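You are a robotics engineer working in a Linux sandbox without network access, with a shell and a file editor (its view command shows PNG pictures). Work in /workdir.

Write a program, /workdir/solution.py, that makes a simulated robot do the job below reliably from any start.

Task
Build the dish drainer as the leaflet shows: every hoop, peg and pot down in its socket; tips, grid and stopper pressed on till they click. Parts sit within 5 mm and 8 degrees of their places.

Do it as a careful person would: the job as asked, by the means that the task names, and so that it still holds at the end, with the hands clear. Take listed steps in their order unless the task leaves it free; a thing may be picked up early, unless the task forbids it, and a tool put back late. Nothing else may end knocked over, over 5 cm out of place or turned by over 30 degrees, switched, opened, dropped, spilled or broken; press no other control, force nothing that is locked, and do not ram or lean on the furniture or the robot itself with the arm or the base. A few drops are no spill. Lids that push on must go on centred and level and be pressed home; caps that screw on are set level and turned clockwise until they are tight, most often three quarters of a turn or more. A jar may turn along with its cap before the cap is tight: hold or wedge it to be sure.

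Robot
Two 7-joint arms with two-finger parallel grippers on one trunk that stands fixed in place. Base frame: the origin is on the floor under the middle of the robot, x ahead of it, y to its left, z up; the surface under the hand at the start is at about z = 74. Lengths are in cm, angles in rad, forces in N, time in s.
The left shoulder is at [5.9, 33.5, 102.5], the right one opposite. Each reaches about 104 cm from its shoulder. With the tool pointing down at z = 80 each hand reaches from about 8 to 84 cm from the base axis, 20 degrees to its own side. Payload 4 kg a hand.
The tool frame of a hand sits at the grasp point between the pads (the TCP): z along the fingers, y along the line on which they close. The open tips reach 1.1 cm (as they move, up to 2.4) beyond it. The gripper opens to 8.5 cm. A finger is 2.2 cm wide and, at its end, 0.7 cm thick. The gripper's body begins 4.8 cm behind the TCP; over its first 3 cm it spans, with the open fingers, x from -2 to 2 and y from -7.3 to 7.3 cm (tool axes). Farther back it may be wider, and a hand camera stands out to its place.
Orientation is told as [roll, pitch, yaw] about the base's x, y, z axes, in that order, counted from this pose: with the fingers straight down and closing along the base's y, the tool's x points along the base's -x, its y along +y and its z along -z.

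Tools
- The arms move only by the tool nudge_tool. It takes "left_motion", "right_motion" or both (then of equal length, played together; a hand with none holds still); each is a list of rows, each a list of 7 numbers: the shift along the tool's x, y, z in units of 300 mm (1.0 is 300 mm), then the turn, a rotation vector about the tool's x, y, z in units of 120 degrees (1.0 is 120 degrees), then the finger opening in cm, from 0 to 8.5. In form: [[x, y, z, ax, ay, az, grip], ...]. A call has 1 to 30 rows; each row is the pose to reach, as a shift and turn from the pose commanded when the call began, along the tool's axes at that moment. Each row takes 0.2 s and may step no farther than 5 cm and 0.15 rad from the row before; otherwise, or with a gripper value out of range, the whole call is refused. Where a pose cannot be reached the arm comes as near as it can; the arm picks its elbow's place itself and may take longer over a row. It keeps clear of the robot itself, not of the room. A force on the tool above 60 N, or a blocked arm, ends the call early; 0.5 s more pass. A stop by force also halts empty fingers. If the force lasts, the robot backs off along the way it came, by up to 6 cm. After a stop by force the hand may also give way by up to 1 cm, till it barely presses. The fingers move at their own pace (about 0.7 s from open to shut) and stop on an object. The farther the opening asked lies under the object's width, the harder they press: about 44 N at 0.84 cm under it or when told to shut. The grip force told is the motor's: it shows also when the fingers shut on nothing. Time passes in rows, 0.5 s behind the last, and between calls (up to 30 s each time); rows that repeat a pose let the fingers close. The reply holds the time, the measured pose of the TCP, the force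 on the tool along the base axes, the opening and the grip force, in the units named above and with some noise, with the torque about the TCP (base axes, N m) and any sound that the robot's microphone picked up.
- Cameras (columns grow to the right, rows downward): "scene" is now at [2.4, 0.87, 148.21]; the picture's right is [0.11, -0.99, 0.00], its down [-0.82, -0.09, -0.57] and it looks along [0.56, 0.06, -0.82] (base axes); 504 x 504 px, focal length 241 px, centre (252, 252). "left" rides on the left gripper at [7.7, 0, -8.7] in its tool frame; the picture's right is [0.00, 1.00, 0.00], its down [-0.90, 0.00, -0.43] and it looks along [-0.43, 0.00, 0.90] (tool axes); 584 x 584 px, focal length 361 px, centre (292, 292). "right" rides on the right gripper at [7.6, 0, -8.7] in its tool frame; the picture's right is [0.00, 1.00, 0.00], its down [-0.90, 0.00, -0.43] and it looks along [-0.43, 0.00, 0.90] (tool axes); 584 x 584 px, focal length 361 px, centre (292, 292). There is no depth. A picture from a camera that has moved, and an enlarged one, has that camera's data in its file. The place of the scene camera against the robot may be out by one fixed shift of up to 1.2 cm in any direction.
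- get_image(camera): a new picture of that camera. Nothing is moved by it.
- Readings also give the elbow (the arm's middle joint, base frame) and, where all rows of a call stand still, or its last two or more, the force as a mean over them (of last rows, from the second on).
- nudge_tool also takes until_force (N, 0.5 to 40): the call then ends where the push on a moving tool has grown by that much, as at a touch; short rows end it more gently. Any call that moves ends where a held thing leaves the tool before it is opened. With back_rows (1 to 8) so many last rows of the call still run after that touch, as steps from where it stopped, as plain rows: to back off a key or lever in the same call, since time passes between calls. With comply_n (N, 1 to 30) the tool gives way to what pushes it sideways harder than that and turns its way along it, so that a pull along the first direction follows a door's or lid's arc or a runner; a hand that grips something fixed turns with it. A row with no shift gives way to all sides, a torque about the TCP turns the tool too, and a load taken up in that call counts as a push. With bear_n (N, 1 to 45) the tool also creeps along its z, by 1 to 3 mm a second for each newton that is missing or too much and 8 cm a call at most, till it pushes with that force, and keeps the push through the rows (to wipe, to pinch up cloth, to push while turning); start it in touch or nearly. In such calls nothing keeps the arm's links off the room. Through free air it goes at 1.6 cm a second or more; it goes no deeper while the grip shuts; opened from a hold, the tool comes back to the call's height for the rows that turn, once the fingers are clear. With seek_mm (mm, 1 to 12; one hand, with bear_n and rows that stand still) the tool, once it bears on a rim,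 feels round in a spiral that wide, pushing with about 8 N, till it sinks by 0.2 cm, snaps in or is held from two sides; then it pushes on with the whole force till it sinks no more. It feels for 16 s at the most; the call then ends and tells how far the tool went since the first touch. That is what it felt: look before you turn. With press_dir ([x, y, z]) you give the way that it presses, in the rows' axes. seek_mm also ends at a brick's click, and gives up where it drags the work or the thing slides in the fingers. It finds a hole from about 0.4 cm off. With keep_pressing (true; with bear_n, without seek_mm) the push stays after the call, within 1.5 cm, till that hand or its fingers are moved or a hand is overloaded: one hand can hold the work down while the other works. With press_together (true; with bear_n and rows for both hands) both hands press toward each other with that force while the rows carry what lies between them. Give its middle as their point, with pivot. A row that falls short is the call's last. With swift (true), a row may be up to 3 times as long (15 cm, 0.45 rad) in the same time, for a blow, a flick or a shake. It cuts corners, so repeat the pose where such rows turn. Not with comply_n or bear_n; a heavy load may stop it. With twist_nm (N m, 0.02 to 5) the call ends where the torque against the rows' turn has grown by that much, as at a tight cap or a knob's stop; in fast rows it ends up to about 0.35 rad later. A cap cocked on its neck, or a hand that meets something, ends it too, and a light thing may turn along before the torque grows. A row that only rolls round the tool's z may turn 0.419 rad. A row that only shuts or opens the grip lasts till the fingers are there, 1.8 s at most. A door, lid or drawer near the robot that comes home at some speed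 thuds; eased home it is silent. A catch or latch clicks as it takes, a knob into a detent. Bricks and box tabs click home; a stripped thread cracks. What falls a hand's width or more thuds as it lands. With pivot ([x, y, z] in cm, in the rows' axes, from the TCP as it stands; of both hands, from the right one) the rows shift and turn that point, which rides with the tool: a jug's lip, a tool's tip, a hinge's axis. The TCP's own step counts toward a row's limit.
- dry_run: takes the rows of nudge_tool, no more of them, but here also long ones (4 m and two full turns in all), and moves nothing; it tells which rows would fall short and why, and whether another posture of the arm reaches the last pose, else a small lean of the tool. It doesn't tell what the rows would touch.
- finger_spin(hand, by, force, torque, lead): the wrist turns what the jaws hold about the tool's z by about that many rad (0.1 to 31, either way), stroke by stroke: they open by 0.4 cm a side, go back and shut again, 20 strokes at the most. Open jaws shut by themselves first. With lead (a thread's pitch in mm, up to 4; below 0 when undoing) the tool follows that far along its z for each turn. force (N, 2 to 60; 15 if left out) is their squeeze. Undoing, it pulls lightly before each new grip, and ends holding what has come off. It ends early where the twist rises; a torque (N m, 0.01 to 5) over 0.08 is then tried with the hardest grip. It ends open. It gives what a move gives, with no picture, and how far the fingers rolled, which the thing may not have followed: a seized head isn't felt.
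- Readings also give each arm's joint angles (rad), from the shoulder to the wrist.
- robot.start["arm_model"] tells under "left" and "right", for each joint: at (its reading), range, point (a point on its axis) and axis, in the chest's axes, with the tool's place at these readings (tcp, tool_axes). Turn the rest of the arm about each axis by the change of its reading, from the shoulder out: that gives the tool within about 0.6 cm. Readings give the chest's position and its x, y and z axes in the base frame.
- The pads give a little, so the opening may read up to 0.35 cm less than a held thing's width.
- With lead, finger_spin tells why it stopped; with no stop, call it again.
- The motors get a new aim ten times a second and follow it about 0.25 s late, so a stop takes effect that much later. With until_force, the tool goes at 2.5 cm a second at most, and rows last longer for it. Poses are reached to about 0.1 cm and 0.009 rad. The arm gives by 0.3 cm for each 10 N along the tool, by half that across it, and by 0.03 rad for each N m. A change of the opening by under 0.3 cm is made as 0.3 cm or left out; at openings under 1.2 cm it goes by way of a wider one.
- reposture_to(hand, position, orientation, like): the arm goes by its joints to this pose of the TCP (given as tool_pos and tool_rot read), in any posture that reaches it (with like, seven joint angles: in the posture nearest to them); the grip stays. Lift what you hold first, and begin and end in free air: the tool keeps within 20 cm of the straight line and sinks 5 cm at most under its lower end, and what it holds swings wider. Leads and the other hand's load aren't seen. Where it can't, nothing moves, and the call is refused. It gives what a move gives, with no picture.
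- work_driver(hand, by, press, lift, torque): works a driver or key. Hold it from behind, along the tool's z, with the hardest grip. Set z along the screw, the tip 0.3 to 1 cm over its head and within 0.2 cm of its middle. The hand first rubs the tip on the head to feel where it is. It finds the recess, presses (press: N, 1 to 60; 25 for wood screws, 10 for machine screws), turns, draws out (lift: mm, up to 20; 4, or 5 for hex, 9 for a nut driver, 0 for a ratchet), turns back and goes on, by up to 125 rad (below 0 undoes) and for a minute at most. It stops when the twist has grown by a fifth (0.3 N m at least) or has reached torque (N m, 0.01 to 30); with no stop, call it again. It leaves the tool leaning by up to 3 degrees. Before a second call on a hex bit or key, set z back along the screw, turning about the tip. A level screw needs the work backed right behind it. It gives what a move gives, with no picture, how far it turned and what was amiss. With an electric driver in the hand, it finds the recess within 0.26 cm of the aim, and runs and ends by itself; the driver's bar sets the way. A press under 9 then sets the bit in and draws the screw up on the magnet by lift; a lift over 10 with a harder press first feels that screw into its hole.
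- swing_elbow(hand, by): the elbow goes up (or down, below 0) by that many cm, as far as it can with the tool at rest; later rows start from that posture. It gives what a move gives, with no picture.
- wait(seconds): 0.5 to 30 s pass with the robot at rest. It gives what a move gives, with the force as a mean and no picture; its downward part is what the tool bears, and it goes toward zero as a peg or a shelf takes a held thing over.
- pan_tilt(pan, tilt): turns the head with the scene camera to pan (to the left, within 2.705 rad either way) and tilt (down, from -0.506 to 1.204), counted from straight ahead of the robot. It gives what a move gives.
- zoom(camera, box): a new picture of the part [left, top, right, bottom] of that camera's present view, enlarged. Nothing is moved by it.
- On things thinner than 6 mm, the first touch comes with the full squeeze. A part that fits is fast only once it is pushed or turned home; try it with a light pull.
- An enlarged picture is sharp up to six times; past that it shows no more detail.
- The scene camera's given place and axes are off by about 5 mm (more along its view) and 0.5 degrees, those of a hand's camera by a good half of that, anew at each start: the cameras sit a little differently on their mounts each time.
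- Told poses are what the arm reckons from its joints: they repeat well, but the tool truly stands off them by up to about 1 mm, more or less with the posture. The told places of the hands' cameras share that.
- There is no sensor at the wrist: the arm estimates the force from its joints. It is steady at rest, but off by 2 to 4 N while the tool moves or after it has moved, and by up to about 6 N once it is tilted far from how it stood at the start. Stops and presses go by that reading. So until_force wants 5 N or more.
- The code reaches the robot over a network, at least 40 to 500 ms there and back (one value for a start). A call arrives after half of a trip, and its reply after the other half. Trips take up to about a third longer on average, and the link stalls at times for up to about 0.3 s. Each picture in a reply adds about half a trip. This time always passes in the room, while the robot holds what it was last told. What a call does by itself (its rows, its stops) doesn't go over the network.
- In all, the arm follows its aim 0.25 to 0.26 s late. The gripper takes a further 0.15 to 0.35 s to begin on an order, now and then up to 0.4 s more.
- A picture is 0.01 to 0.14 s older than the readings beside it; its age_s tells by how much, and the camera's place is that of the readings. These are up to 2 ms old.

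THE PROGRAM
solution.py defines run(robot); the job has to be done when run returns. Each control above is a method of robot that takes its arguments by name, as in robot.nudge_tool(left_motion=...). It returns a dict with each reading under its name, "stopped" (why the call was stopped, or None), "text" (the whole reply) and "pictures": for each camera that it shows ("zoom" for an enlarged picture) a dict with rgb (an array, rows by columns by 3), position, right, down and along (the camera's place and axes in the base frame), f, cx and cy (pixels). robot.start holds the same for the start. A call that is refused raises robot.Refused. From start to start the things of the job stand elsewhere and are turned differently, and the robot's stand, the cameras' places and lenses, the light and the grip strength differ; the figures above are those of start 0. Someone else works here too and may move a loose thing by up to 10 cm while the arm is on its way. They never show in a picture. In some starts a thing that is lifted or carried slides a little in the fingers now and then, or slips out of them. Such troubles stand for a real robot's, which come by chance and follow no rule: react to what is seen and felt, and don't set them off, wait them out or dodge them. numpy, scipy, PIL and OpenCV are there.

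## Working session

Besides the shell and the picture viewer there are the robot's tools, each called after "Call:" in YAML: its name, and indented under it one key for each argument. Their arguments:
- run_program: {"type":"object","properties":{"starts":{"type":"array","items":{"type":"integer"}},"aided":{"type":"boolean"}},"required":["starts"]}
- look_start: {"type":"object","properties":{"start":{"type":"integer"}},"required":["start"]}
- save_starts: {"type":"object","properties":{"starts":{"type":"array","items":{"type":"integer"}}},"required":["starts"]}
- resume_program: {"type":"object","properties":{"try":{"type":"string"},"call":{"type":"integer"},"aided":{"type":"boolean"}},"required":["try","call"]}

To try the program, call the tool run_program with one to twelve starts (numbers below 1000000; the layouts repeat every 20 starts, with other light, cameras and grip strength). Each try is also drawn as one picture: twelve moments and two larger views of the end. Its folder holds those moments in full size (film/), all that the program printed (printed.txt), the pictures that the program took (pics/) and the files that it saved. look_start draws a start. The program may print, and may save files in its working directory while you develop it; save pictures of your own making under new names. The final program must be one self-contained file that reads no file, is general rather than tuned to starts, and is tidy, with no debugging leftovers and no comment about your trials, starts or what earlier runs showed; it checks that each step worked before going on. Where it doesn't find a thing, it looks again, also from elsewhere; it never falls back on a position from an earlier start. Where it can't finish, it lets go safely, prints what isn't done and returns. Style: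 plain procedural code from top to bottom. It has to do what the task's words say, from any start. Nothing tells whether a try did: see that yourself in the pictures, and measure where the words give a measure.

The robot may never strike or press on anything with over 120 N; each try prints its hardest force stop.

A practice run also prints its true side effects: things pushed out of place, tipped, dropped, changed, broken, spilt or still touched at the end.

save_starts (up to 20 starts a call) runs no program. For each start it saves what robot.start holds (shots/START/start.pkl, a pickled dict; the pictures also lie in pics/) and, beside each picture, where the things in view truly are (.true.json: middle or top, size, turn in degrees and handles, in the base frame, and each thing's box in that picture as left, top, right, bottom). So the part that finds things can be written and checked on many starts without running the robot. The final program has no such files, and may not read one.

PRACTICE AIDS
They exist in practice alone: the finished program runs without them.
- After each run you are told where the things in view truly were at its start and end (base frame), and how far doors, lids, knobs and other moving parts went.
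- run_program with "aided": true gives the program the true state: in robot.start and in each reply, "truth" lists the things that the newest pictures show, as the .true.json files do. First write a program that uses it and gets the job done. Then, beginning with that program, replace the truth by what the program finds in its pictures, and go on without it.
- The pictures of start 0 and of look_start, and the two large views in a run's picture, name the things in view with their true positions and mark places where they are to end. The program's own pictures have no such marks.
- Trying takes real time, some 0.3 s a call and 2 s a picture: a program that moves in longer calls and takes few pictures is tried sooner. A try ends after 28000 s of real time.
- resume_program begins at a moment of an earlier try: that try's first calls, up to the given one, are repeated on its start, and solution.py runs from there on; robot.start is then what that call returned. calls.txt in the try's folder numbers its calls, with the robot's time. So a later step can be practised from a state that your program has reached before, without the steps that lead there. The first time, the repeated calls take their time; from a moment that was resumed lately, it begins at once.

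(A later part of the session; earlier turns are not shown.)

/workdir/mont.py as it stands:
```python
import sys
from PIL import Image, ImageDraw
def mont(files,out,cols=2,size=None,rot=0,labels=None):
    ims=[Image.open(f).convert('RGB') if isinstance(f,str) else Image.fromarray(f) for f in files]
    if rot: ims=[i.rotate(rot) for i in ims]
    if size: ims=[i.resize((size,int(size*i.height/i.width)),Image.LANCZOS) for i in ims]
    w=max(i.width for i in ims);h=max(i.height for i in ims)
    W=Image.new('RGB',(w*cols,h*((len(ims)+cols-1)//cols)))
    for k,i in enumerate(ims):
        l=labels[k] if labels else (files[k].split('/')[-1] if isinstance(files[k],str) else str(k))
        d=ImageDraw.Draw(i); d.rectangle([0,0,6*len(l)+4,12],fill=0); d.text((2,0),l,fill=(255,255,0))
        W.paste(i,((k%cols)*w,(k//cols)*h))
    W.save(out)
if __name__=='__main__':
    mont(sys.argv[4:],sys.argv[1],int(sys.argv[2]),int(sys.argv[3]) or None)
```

View /workdir/v/a.png

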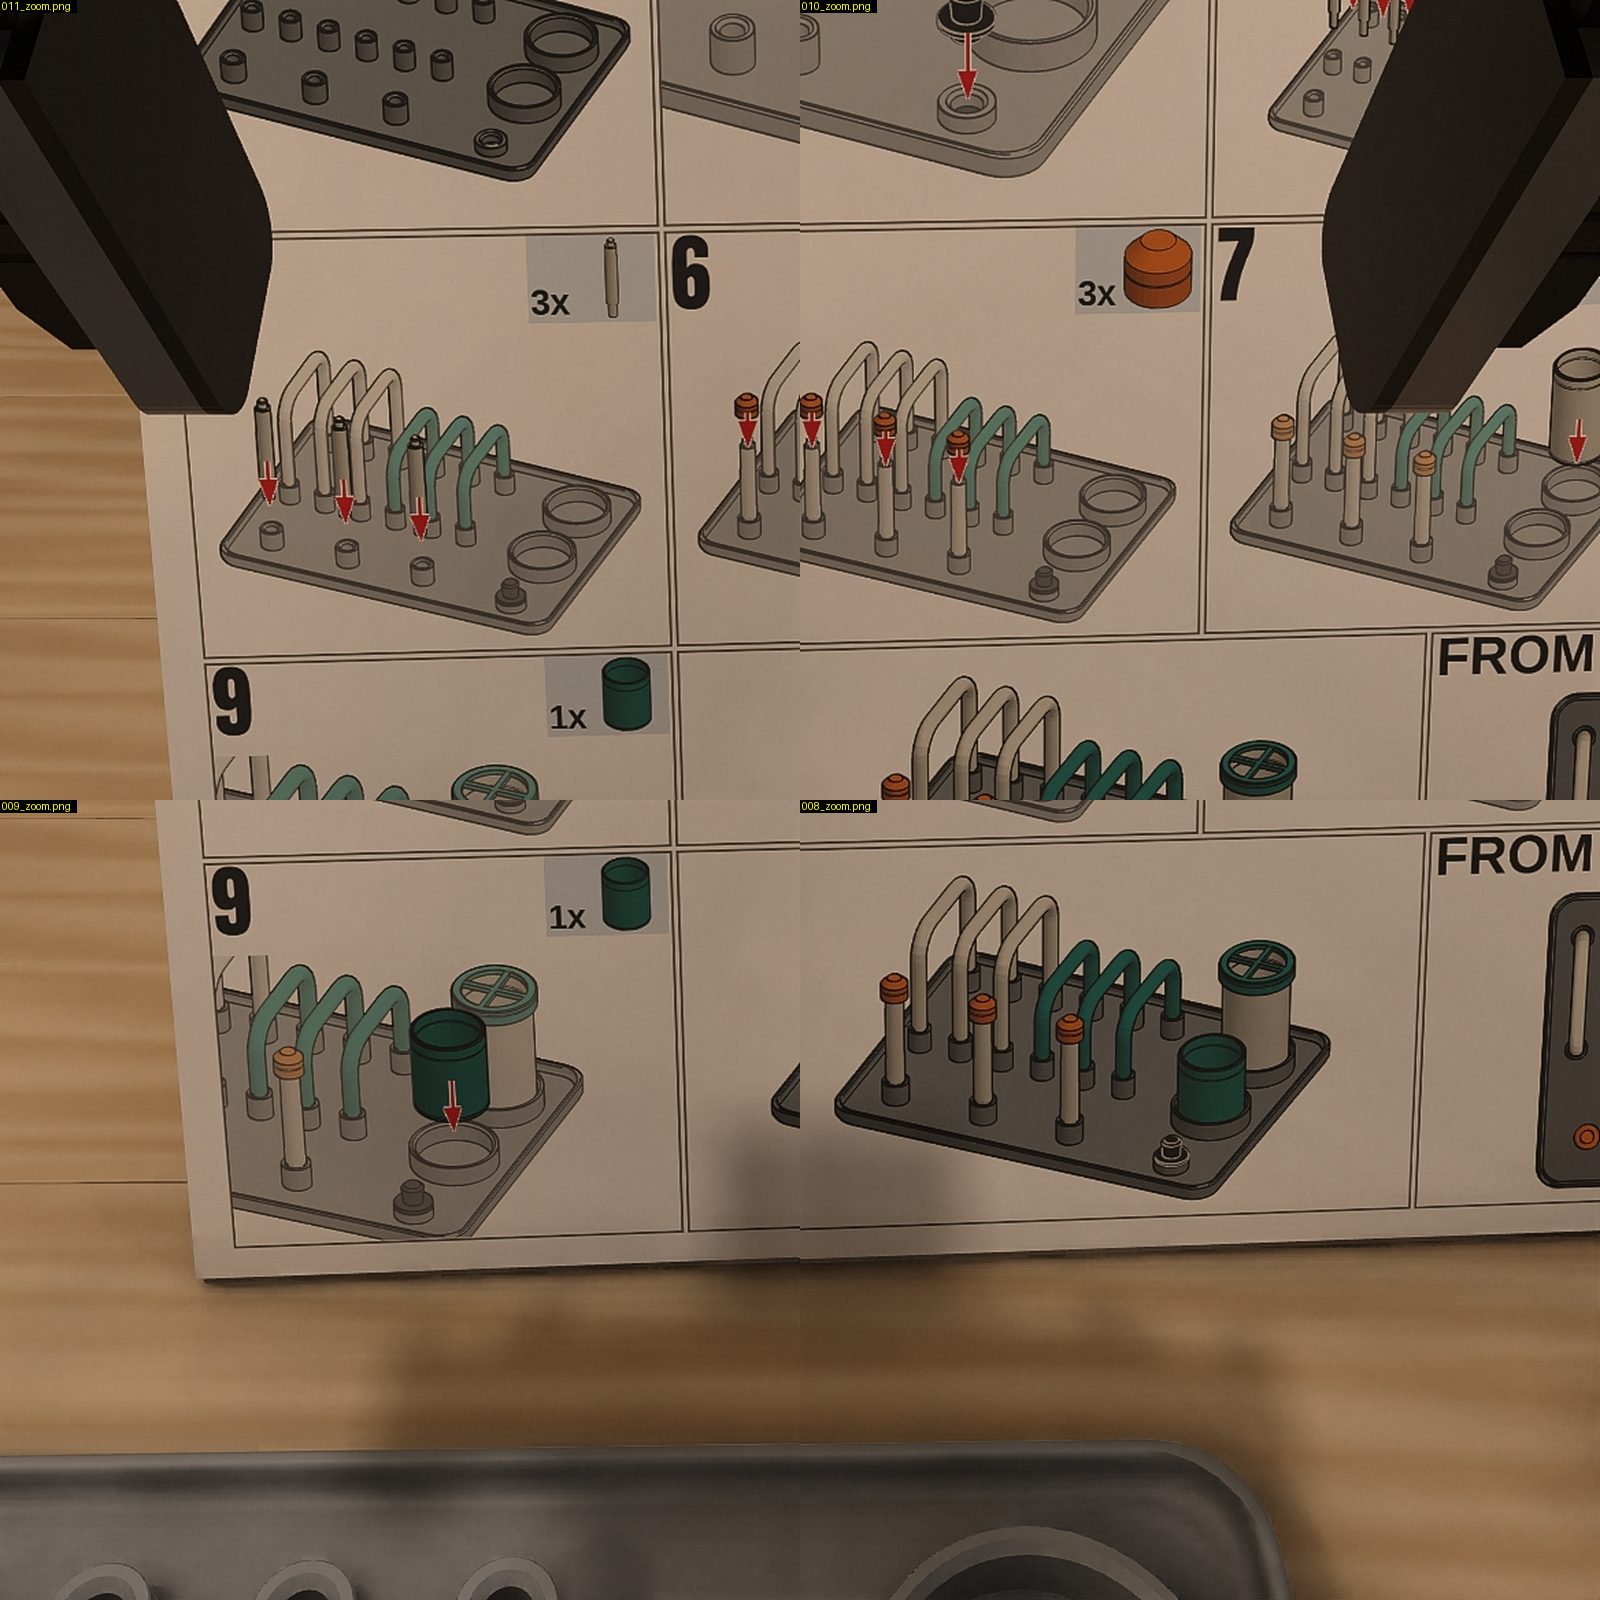

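```bash
cd /workdir; python3 -c "
from mont import mont
mont(['runs/002_start0/pics/014_zoom.png'],'v/a.png',1,1100)"
```

```text
(no output)
```

View /workdir/v/a.png

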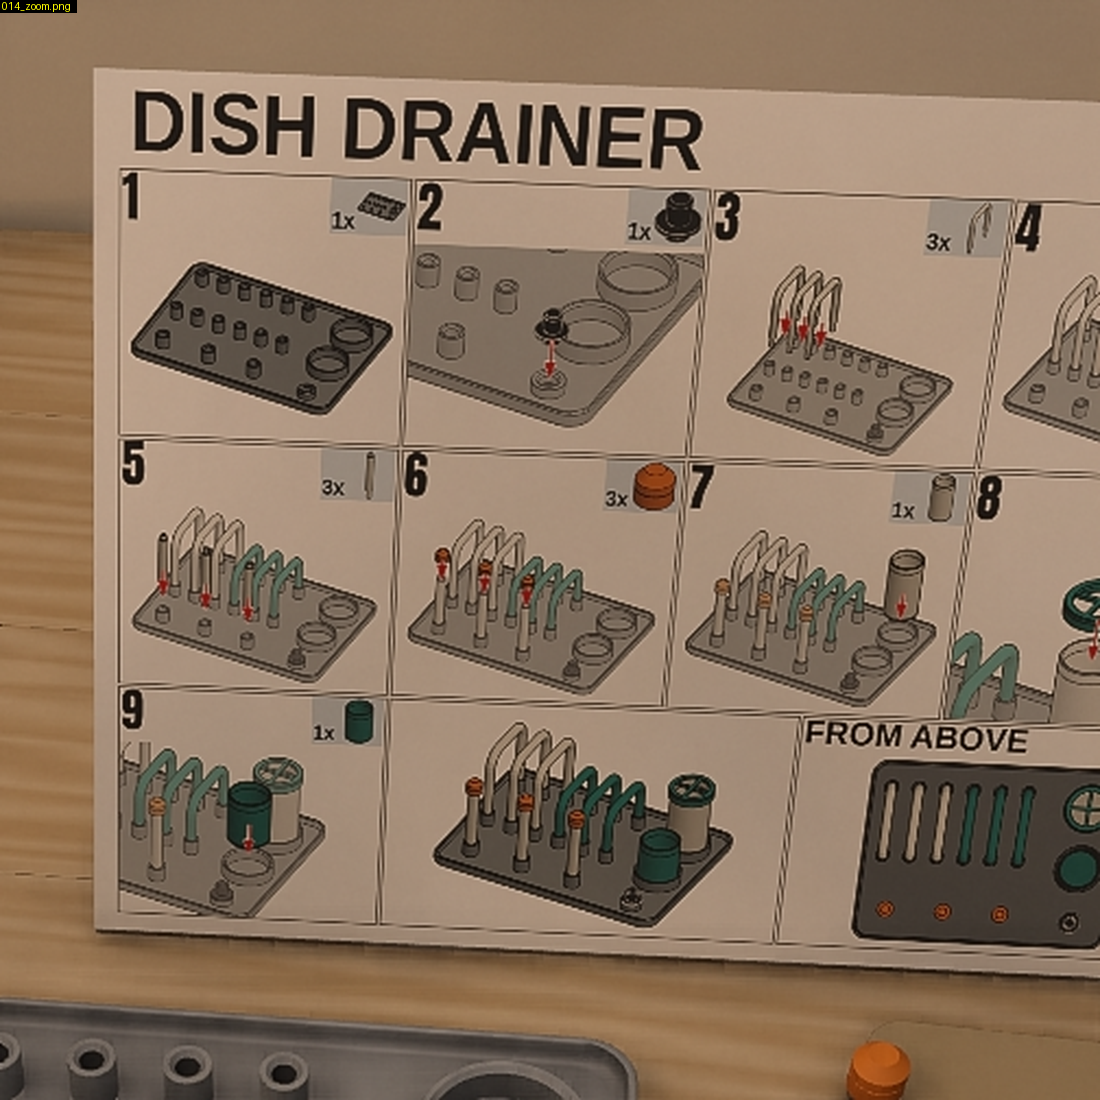

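View /workdir/runs/002_start0/film.png

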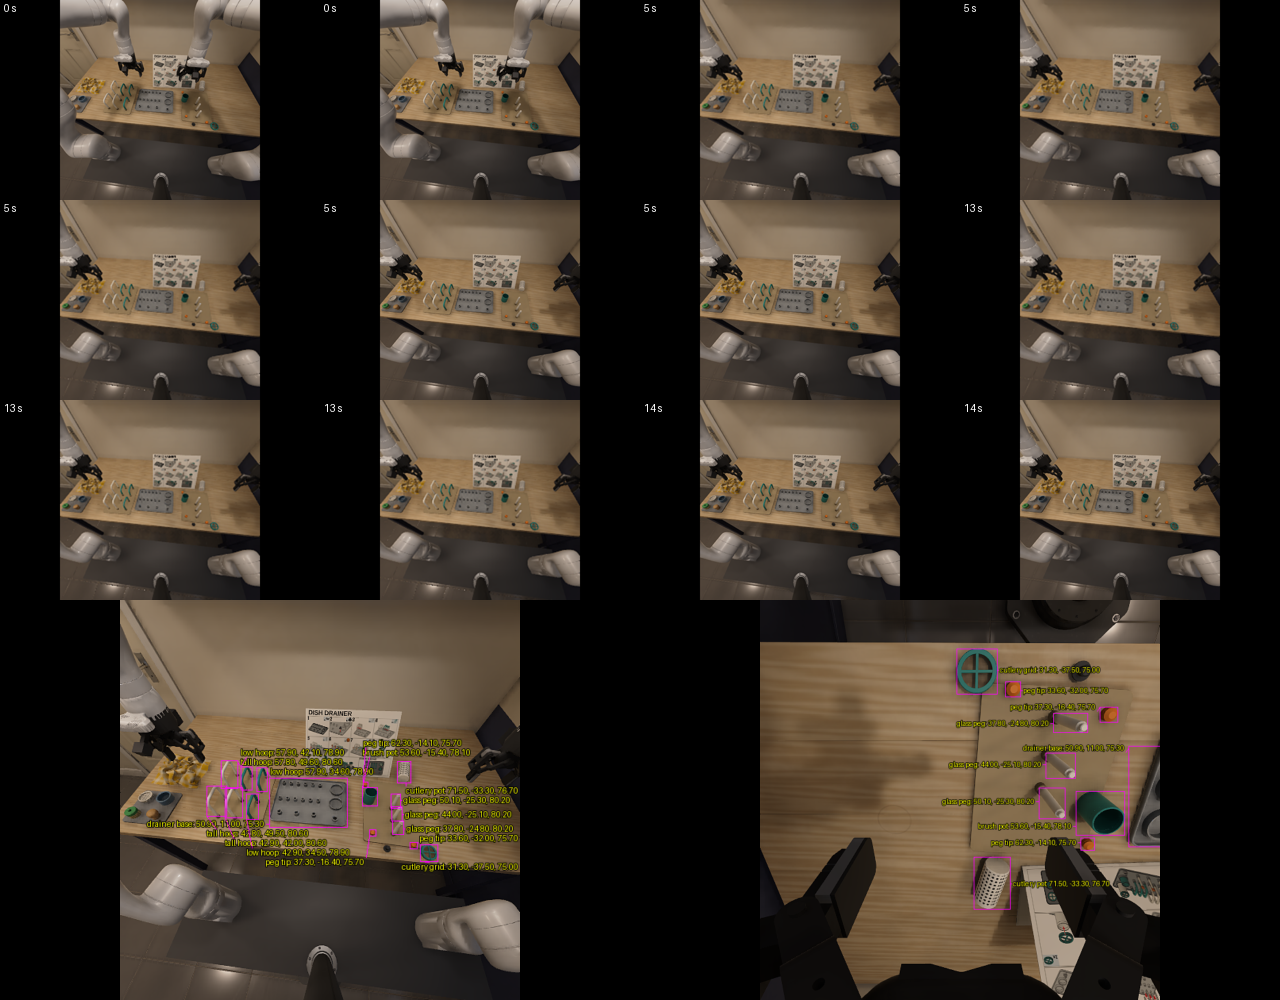

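```bash
cd /workdir
cat > xlib.py <<'E'
import numpy as np, pickle, json, time
from scipy.spatial.transform import Rotation as Rot
from PIL import Image
R0=np.diag([-1.,1.,-1.])
S={}
def rot(rpy): return Rot.from_euler('xyz',rpy).as_matrix()@R0
def rv(v): return Rot.from_rotvec(v).as_matrix()
def init(robot):
    S['robot']=robot; S['r']=robot.start; S['grip']={'left':8.5,'right':8.5}; S['n']=0
def pose(hand):
    r=S['r']; return np.array(r[hand+'_tool_pos']),rot(r[hand+'_tool_rot'])
def brief(hand,tag=''):
    r=S['r']
    extra=[l for l in r['text'].split('\n') if not l.startswith(('left','right','chest','head','time'))]
    print(tag,r['time_s'],hand,r[hand+'_tool_pos'],r[hand+'_tool_rot'],'F',r[hand+'_ft_force'],'T',r[hand+'_wrist_torque'],'op',r[hand+'_opening'],r[hand+'_gripper_force'],'stop',r['stopped'],extra)
def move(hand,p,R=None,grip=None,step=3.5,hold=0,tag='',**kw):
    p0,Rc=pose(hand)
    if R is None: R=Rc
    if grip is not None: S['grip'][hand]=grip
    grip=S['grip'][hand]
    d=Rc.T@(np.array(p)-p0); w=Rot.from_matrix(Rc.T@R).as_rotvec()
    n=min(30-hold,int(max(np.linalg.norm(d)/step,np.linalg.norm(w)/0.12))+1)
    rows=[[*(d*k/n/30),*(w*k/n/np.radians(120)),grip] for k in range(1,n+1)]
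    rows+=[rows[-1]]*hold
    S['r']=S['robot'].nudge_tool(**{hand+'_motion':rows},**kw)
    brief(hand,tag)
    return S['r']
def grip(hand,g):
    S['grip'][hand]=g
    S['r']=S['robot'].nudge_tool(**{hand+'_motion':[[0,0,0,0,0,0,g]]*2}); brief(hand,'grip')
CAMP=np.array([7.65,0,-8.7]); CAMR=np.array([[0,1,0],[-0.9028,0,-0.4302],[-0.4302,0,0.9028]]).T
def cam(hand):
    p,R=pose(hand); return p+R@CAMP,R@CAMR
def save(name,r,key):
    P=r['pictures'][key]; pickle.dump((P,{k:v for k,v in r.items() if k!='pictures'}),open(name+'.pkl','wb'))
def zoom_on(hand,X,half,name=None):
    c,R=cam(hand); q=R.T@(np.array(X)-c); f=S['robot'].start['pictures'][hand]['f']
    u=292+f*q[0]/q[2]; v=292+f*q[1]/q[2]; h=max(49,min(292,f*half/q[2]))
    u=np.clip(u,h,584-h); v=np.clip(v,h,584-h)
    r=S['robot'].zoom(camera=hand,box=[float(u-h),float(v-h),float(u+h),float(v+h)])
    if name: save(name,r,'zoom')
    return r
def view_pose(X,dist,yaw,pitch,v=-0.35):
    R=rot([0,pitch,yaw]); ray=R@CAMR@np.array([0,v,1.]); ray/=np.linalg.norm(ray)
    return np.array(X)-dist*ray-R@CAMP,R
E
cat > exp.py <<'E'
def run(robot):
    init(robot)
    T=robot.start['truth']
    g=lambda n:[np.array(t['centre']) for t in T if t['name']==n]
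    b=g('drainer base')[0]
    move('left',[40,45,108],rot([0,0,0.5]))
    r=robot.zoom(camera='scene',box=[290,190,420,330])
    print([t for t in r['truth'] if 'stop' in t['name']], list(r))
    st=np.array([t for t in r['truth'] if 'stop' in t['name']][0]['centre'])
    move('right',[45,-20,105],rot([0,0,-1.5]))
    move('right',[45,-20,105],rot([0,0,-3.0]))
    move('right',[55,-20,100],rot([0,0,-3.1]))
    p,R=view_pose(st,22,-3.1,-0.5,0.0); print(p)
    move('right',p+[0,0,6],R,hold=3)
    zoom_on('right',st,2.2,'stopper_a')
    tips=g('peg tip')
    zoom_on('right',tips[1],2,'tip_a')
    zoom_on('right',g('cutlery grid')[0],3.6,'grid_a')
    zoom_on('right',g('glass peg')[0]+[0,0,4.5],2,'peg_a')
    zoom_on('right',g('glass peg')[0]+[0,0,-4.5],2,'peg_b')
    move('right',[45,-10,105],rot([0,0,-1.5]))
    p,R=view_pose(b,30,-1.57,0,-0.2); print(p)
    move('right',p,R,hold=3)
    zoom_on('right',b,20,'base_a')
    zoom_on('right',b+[-7,-12,0],3,'base_drain')
    zoom_on('right',b+[-7,-2,0],3,'base_peg')
    zoom_on('right',b+[0,0,0],3,'base_hoop')
    zoom_on('right',b+[1,-12,0],4,'base_ring')
    move('right',[45,-10,105],rot([0,0,-1.5]))
    move('right',[40,-35,105],rot([0,0,-0.3]))
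    # lift a hoop with the left, show it to the scene camera
    h=g('tall hoop')[2]
    move('left',[h[0],h[1],95],rot([0,0,0]),grip=3.0,hold=2)
    move('left',[h[0],h[1],95],rot([0,0,0]),hold=2)
    robot.get_image(camera='left')
    move('left',[h[0],h[1],87.0],rot([0,0,0]),hold=2)
    grip('left',0)
    robot.get_image(camera='left')
    move('left',[h[0],h[1],91],rot([0,0,0]),step=0.5,hold=2)
    move('left',[h[0],h[1],102],rot([0,0,0]),hold=2)
    move('left',[45,12,102],rot([0,0,0]),hold=2)
    robot.get_image(camera='left')
    k=g('glass peg')[0]
    move('right',[k[0],k[1],95],rot([0,0,0]),grip=3.0,hold=2)
    move('right',[k[0],k[1],95],rot([0,0,0]),hold=2)
    move('right',[k[0],k[1],85],rot([0,0,0]),hold=2)
    grip('right',0)
    move('right',[k[0],k[1],89],rot([0,0,0]),step=0.5,hold=2)
    move('right',[k[0],k[1],100],rot([0,0,0]),hold=2)
    robot.get_image(camera='right')
    move('right',[45,-12,102],rot([0,0,0]),hold=2)
    move('right',[45,-12,102],rot([0,-0.7,-0.0]),hold=2)
    move('right',[45,-12,100],rot([0,0,0.5]),hold=2)
    r=robot.get_image(camera='scene')
    move('left',[45,8,102],rot([0,0,-0.3]),hold=2)
    P=r['pictures']['scene']
    for X in ([40.5,9.4,92],[45,-12,90.5],[45,8,96]):
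        q=np.array([P['right'],P['down'],P['along']])@(np.array(X)-P['position']); u=P['cx']+P['f']*q[0]/q[2]; v=P['cy']+P['f']*q[1]/q[2]
        save('sc%d'%X[0],robot.zoom(camera='scene',box=[u-42,v-42,u+42,v+42]),'zoom')
E
cat xlib.py exp.py > solution.py
```

```text
(no output)
```

Call:
run_program:
  starts: [0]
  aided: true

```text
start 0: the program crashed; ended at 2 s after 2 calls; force stops 0; side effects: none; picture: runs/003_start0/film.png
truly, at the start (base frame, cm): drainer base middle [50.9, 11.0, 75.3], turned -90.0 degrees; tall hoop middle [42.8, 49.5, 80.6], turned -90.0 degrees; tall hoop middle [57.8, 49.6, 80.6], turned -90.0 degrees; tall hoop middle [42.9, 42.0, 80.6], turned -90.0 degrees; low hoop middle [57.9, 42.1, 78.9], turned -90.0 degrees; low hoop middle [42.9, 34.5, 78.9], turned -90.0 degrees; low hoop middle [57.9, 34.6, 78.9], turned -90.0 degrees; glass peg middle [37.8, -24.8, 80.2], turned -92.0 degrees; glass peg middle [44.0, -25.1, 80.2], turned -92.0 degrees; glass peg middle [50.1, -25.3, 80.2], turned -92.0 degrees; cutlery pot middle [71.5, -33.3, 76.7], turned -102.0 degrees; brush pot middle [53.6, -15.4, 78.1], turned 29.0 degrees; peg tip middle [62.3, -14.1, 75.7], turned -178.0 degrees; peg tip middle [37.3, -16.4, 75.7], turned -103.0 degrees; peg tip middle [33.6, -32.0, 75.7], turned -97.0 degrees; cutlery grid middle [31.3, -37.5, 75.0], turned 90.0 degrees
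truly, at the end (base frame, cm): drainer base middle [50.9, 11.0, 75.3], turned -90.0 degrees; tall hoop middle [42.8, 49.5, 80.6], turned -90.0 degrees; tall hoop middle [57.8, 49.6, 80.6], turned -90.0 degrees; tall hoop middle [42.9, 42.0, 80.6], turned -90.0 degrees; low hoop middle [57.9, 42.1, 78.9], turned -90.0 degrees; low hoop middle [42.9, 34.5, 78.9], turned -90.0 degrees; low hoop middle [57.9, 34.6, 78.9], turned -90.0 degrees; glass peg middle [37.8, -24.8, 80.2], turned -92.0 degrees; glass peg middle [44.0, -25.1, 80.2], turned -92.0 degrees; glass peg middle [50.1, -25.3, 80.2], turned -92.0 degrees; cutlery pot middle [71.5, -33.3, 76.7], turned -102.0 degrees; brush pot middle [53.6, -15.4, 78.1], turned 29.0 degrees; peg tip middle [62.3, -14.1, 75.7], turned -178.0 degrees; peg tip middle [37.3, -16.4, 75.7], turned -103.0 degrees; peg tip middle [33.6, -32.0, 75.7], turned -97.0 degrees; cutlery grid middle [31.3, -37.5, 75.0], turned 90.0 degrees
 2.0 left [40.01, 45.01, 108.06] [-0.002, -0.002, 0.503] F [0.8, -2.0, 0.7] T [0.33, 0.11, -0.11] op 8.51 0.0 stop None []
[] ['stopped', 'text', '3.60 times; it has an f, cx and cy of its own', 'truth', 'pictures']
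Traceback (most recent call last):
  File "solution.py", line 54, in run
    st=np.array([t for t in r['truth'] if 'stop' in t['name']][0]['centre'])
                ~~~~~~~~~~~~~~~~~~~~~~~~~~~~~~~~~~~~~~~~~~~~~~^^^
IndexError: list index out of range
```

```bash
cd /workdir; python3 - <<'E'
s=open('exp.py').read()
a=s.index("    r=robot.zoom(camera='scene',box=[290"); b=s.index("    move('right',[45,-20,105],rot([0,0,-1.5]))")
s=s[:a]+"""    P=robot.start['pictures']['right']; d=P['along']+P['right']*(180-292)/P['f']+P['down']*(52-292)/P['f']; st=P['position']+d*(75-P['position'][2])/d[2]; print(st)
"""+s[b:]
open('exp.py','w').write(s)
E
cat xlib.py exp.py > solution.py
```

```text
(no output)
```

Call:
run_program:
  starts: [0]
  aided: true

```text
start 0: the program ran to its end; ended at 61 s after 44 calls; force stops 0; side effects: drainer hoop2 is still touched; drainer peg0 is still touched; picture: runs/004_start0/film.png
truly, at the start (base frame, cm): drainer base middle [50.9, 11.0, 75.3], turned -90.0 degrees; tall hoop middle [42.8, 49.5, 80.6], turned -90.0 degrees; tall hoop middle [57.8, 49.6, 80.6], turned -90.0 degrees; tall hoop middle [42.9, 42.0, 80.6], turned -90.0 degrees; low hoop middle [57.9, 42.1, 78.9], turned -90.0 degrees; low hoop middle [42.9, 34.5, 78.9], turned -90.0 degrees; low hoop middle [57.9, 34.6, 78.9], turned -90.0 degrees; glass peg middle [37.8, -24.8, 80.2], turned -92.0 degrees; glass peg middle [44.0, -25.1, 80.2], turned -92.0 degrees; glass peg middle [50.1, -25.3, 80.2], turned -92.0 degrees; cutlery pot middle [71.5, -33.3, 76.7], turned -102.0 degrees; brush pot middle [53.6, -15.4, 78.1], turned 29.0 degrees; peg tip middle [62.3, -14.1, 75.7], turned -178.0 degrees; peg tip middle [37.3, -16.4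, 75.7], turned -103.0 degrees; peg tip middle [33.6, -32.0, 75.7], turned -97.0 degrees; cutlery grid middle [31.3, -37.5, 75.0], turned 90.0 degrees
truly, at the end (base frame, cm): drainer base middle [50.9, 11.0, 75.3], turned -90.0 degrees; tall hoop middle [42.8, 49.5, 80.6], turned -90.0 degrees; tall hoop middle [57.8, 49.6, 80.6], turned -90.0 degrees; tall hoop middle [45.0, 7.9, 95.6], turned -107.0 degrees; low hoop middle [57.9, 42.1, 78.9], turned -90.0 degrees; low hoop middle [42.9, 34.5, 78.9], turned -90.0 degrees; low hoop middle [57.9, 34.6, 78.9], turned -90.0 degrees; glass peg middle [45.0, -12.2, 95.2], turned -64.0 degrees; glass peg middle [44.0, -25.1, 80.2], turned -92.0 degrees; glass peg middle [50.1, -25.4, 80.2], turned -92.0 degrees; cutlery pot middle [71.5, -33.3, 76.7], turned -102.0 degrees; brush pot middle [53.6, -15.4, 78.1], turned 29.0 degrees; peg tip middle [62.3, -14.2, 75.7], turned -178.0 degrees; peg tip middle [37.3, -16.4, 75.7], turned -103.0 degrees; peg tip middle [33.7, -32.1, 75.7], turned -97.0 degrees; cutlery grid middle [31.3, -37.5, 75.0], turned 90.0 degrees
8737842]
 20.5 right [50.81, 10.75, 95.72] [0.002, -0.002, -1.56] F [-1.3, 1.1, -0.8] T [-0.03, -0.17, 0.12] op 8.51 0.0 stop None []
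 23.4 right [44.82, -10.01, 104.93] [0.005, 0.007, -1.506] F [-2.3, 0.7, 0.1] T [-0.05, -0.26, -0.03] op 8.51 0.1 stop None []
 26.4 right [40.04, -35.01, 105.09] [-0.005, 0.002, -0.298] F [-1.9, 0.3, -0.1] T [-0.08, -0.26, -0.02] op 8.51 0.0 stop None []
 28.5 left [42.87, 41.94, 95.0] [0.0, -0.002, -0.003] F [0.5, -1.2, 0.4] T [0.22, 0.14, 0.07] op 3.03 0.1 stop None []
 29.7 left [42.93, 42.07, 94.95] [0.0, 0.0, 0.005] F [1.0, -0.3, 0.1] T [0.15, 0.23, 0.01] op 3.03 0.1 stop None []
 31.4 left [42.84, 42.02, 87.02] [-0.002, 0.004, -0.004] F [1.1, -1.0, 0.6] T [0.26, 0.15, 0.14] op 3.03 0.1 stop None []
grip 33.0 left [42.84, 42.02, 87.03] [-0.002, 0.004, -0.004] F [1.2, -1.0, 0.7] T [0.28, 0.16, 0.14] op 1.18 43.9 stop None []
 35.8 left [42.89, 41.97, 90.99] [-0.002, 0.004, -0.004] F [0.5, -1.0, 0.2] T [0.41, 0.06, 0.08] op 1.18 44.0 stop None []
 37.6 left [42.93, 41.92, 102.01] [0.004, -0.007, 0.003] F [0.6, -1.3, -0.4] T [0.38, 0.08, 0.2] op 1.18 43.8 stop None []
 40.4 left [44.98, 12.01, 102.05] [-0.003, 0.003, 0.005] F [-0.1, -0.2, -0.4] T [0.17, -0.07, 0.16] op 1.18 43.6 stop None []
 42.5 right [37.77, -24.87, 95.02] [0.005, 0.004, -0.002] F [-0.3, -0.1, 0.0] T [0.13, -0.02, 0.15] op 3.0 0.0 stop None []
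 43.7 right [37.86, -24.75, 95.02] [-0.003, 0.002, -0.002] F [-1.3, -0.4, -0.4] T [0.08, -0.05, 0.09] op 3.0 0.2 stop None []
 45.3 right [37.75, -24.72, 84.98] [-0.003, -0.004, -0.002] F [-1.4, 0.9, 0.7] T [-0.08, -0.11, 0.14] op 3.0 0.1 stop None []
grip 46.9 right [37.76, -24.71, 85.0] [-0.004, -0.005, 0.007] F [-1.3, 1.1, 1.5] T [-0.04, -0.16, 0.18] op 1.41 43.4 stop None []
 49.7 right [37.92, -24.85, 88.96] [0.005, -0.003, -0.001] F [-1.8, 0.7, -0.2] T [-0.07, -0.15, 0.1] op 1.41 43.8 stop None []
 51.5 right [37.78, -24.83, 100.06] [-0.005, 0.003, -0.002] F [-1.6, 0.5, -1.4] T [-0.03, -0.26, 0.14] op 1.41 43.7 stop None []
 53.6 right [45.03, -12.0, 102.05] [0.005, 0.0, -0.002] F [-1.0, -0.1, -1.9] T [-0.01, -0.19, 0.05] op 1.41 43.4 stop None []
 56.0 right [45.0, -11.99, 101.97] [0.0, -0.702, 0.0] F [-1.4, 1.6, -1.7] T [-0.04, -0.22, 0.08] op 1.41 43.7 stop None []
 58.8 right [44.98, -12.06, 100.02] [0.0, -0.001, 0.502] F [-1.8, -0.2, -1.5] T [0.01, -0.24, 0.16] op 1.41 43.4 stop None []
 60.6 left [44.99, 7.95, 102.0] [0.004, 0.0, -0.3] F [1.4, -0.4, 0.0] T [0.26, 0.29, 0.06] op 1.18 43.9 stop None []
```

```bash
cd /workdir; R=$(ls -d runs/* | tail -1); ls $R $R/pics | tr '\n' ' '; cat $R/printed.txt
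```

```text
runs/004_start0: base_a.pkl base_drain.pkl base_hoop.pkl base_peg.pkl base_ring.pkl calls.txt film film.png grid_a.pkl peg_a.pkl peg_b.pkl pics printed.txt sc40.pkl sc45.pkl solution.py stopper_a.pkl tip_a.pkl  runs/004_start0/pics: 000_left.json 000_left.png 000_right.json 000_right.png 000_scene.json 000_scene.png 008_zoom.json 008_zoom.png 009_zoom.json 009_zoom.png 010_zoom.json 010_zoom.png 011_zoom.json 011_zoom.png 012_zoom.json 012_zoom.png 016_zoom.json 016_zoom.png 017_zoom.json 017_zoom.png 018_zoom.json 018_zoom.png 019_zoom.json 019_zoom.png 020_zoom.json 020_zoom.png 027_left.json 027_left.png 030_left.json 030_left.png 035_left.json 035_left.png 044_right.json 044_right.png 049_scene.json 049_scene.png 051_zoom.json 051_zoom.png 052_zoom.json 052_zoom.png 053_zoom.json 053_zoom.png  2.0 left [39.97, 45.06, 108.04] [-0.007, 0.004, 0.501] F [0.4, -1.4, 0.8] T [0.26, 0.07, -0.12] op 8.51 0.0 stop None []
[ 31.15908535 -21.67409201  75.        ]
 5.2 right [45.03, -20.02, 105.02] [-0.002, 0.0, -1.505] F [-0.8, -0.1, -2.5] T [0.0, 0.0, 0.04] op 8.51 0.1 stop None []
 8.4 right [45.01, -20.02, 104.97] [-0.003, 0.0, -2.997] F [-2.0, 0.5, 0.3] T [-0.15, -0.36, 0.19] op 8.51 0.1 stop None []
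 10.5 right [54.95, -19.98, 100.09] [0.001, 0.0, -3.095] F [-1.0, -0.3, -1.0] T [0.05, -0.11, 0.03] op 8.51 0.1 stop None []
[ 38.09545462 -21.38542353  83.92458311]
 13.7 right [38.1, -21.34, 89.8] [0.007, -0.496, -3.107] F [-1.4, -1.6, -0.4] T [0.32, -0.1, 0.02] op 8.51 0.0 stop None []
 17.9 right [45.09, -10.07, 105.04] [-0.004, 0.002, -1.504] F [-1.0, 0.4, 0.7] T [-0.07, -0.12, 0.12] op 8.51 0.1 stop None []
[50.90024421 10.69332475 95.68737842]
 20.5 right [50.81, 10.75, 95.72] [0.002, -0.002, -1.56] F [-1.3, 1.1, -0.8] T [-0.03, -0.17, 0.12] op 8.51 0.0 stop None []
 23.4 right [44.82, -10.01, 104.93] [0.005, 0.007, -1.506] F [-2.3, 0.7, 0.1] T [-0.05, -0.26, -0.03] op 8.51 0.1 stop None []
 26.4 right [40.04, -35.01, 105.09] [-0.005, 0.002, -0.298] F [-1.9, 0.3, -0.1] T [-0.08, -0.26, -0.02] op 8.51 0.0 stop None []
 28.5 left [42.87, 41.94, 95.0] [0.0, -0.002, -0.003] F [0.5, -1.2, 0.4] T [0.22, 0.14, 0.07] op 3.03 0.1 stop None []
 29.7 left [42.93, 42.07, 94.95] [0.0, 0.0, 0.005] F [1.0, -0.3, 0.1] T [0.15, 0.23, 0.01] op 3.03 0.1 stop None []
 31.4 left [42.84, 42.02, 87.02] [-0.002, 0.004, -0.004] F [1.1, -1.0, 0.6] T [0.26, 0.15, 0.14] op 3.03 0.1 stop None []
grip 33.0 left [42.84, 42.02, 87.03] [-0.002, 0.004, -0.004] F [1.2, -1.0, 0.7] T [0.28, 0.16, 0.14] op 1.18 43.9 stop None []
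 35.8 left [42.89, 41.97, 90.99] [-0.002, 0.004, -0.004] F [0.5, -1.0, 0.2] T [0.41, 0.06, 0.08] op 1.18 44.0 stop None []
 37.6 left [42.93, 41.92, 102.01] [0.004, -0.007, 0.003] F [0.6, -1.3, -0.4] T [0.38, 0.08, 0.2] op 1.18 43.8 stop None []
 40.4 left [44.98, 12.01, 102.05] [-0.003, 0.003, 0.005] F [-0.1, -0.2, -0.4] T [0.17, -0.07, 0.16] op 1.18 43.6 stop None []
 42.5 right [37.77, -24.87, 95.02] [0.005, 0.004, -0.002] F [-0.3, -0.1, 0.0] T [0.13, -0.02, 0.15] op 3.0 0.0 stop None []
 43.7 right [37.86, -24.75, 95.02] [-0.003, 0.002, -0.002] F [-1.3, -0.4, -0.4] T [0.08, -0.05, 0.09] op 3.0 0.2 stop None []
 45.3 right [37.75, -24.72, 84.98] [-0.003, -0.004, -0.002] F [-1.4, 0.9, 0.7] T [-0.08, -0.11, 0.14] op 3.0 0.1 stop None []
grip 46.9 right [37.76, -24.71, 85.0] [-0.004, -0.005, 0.007] F [-1.3, 1.1, 1.5] T [-0.04, -0.16, 0.18] op 1.41 43.4 stop None []
 49.7 right [37.92, -24.85, 88.96] [0.005, -0.003, -0.001] F [-1.8, 0.7, -0.2] T [-0.07, -0.15, 0.1] op 1.41 43.8 stop None []
 51.5 right [37.78, -24.83, 100.06] [-0.005, 0.003, -0.002] F [-1.6, 0.5, -1.4] T [-0.03, -0.26, 0.14] op 1.41 43.7 stop None []
 53.6 right [45.03, -12.0, 102.05] [0.005, 0.0, -0.002] F [-1.0, -0.1, -1.9] T [-0.01, -0.19, 0.05] op 1.41 43.4 stop None []
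 56.0 right [45.0, -11.99, 101.97] [0.0, -0.702, 0.0] F [-1.4, 1.6, -1.7] T [-0.04, -0.22, 0.08] op 1.41 43.7 stop None []
 58.8 right [44.98, -12.06, 100.02] [0.0, -0.001, 0.502] F [-1.8, -0.2, -1.5] T [0.01, -0.24, 0.16] op 1.41 43.4 stop None []
 60.6 left [44.99, 7.95, 102.0] [0.004, 0.0, -0.3] F [1.4, -0.4, 0.0] T [0.26, 0.29, 0.06] op 1.18 43.9 stop None []
```

```bash
cd /workdir; R=runs/004_start0/pics; python3 mont.py v/a.png 4 480 $R/008_zoom.png $R/009_zoom.png $R/010_zoom.png $R/011_zoom.png $R/012_zoom.png $R/017_zoom.png $R/018_zoom.png $R/019_zoom.png $R/020_zoom.png $R/051_zoom.png $R/052_zoom.png $R/053_zoom.png;  python3 mont.py v/b.png 3 584 $R/016_zoom.png $R/027_left.png $R/030_left.png $R/035_left.png $R/044_right.png
```

```text
(no output)
```

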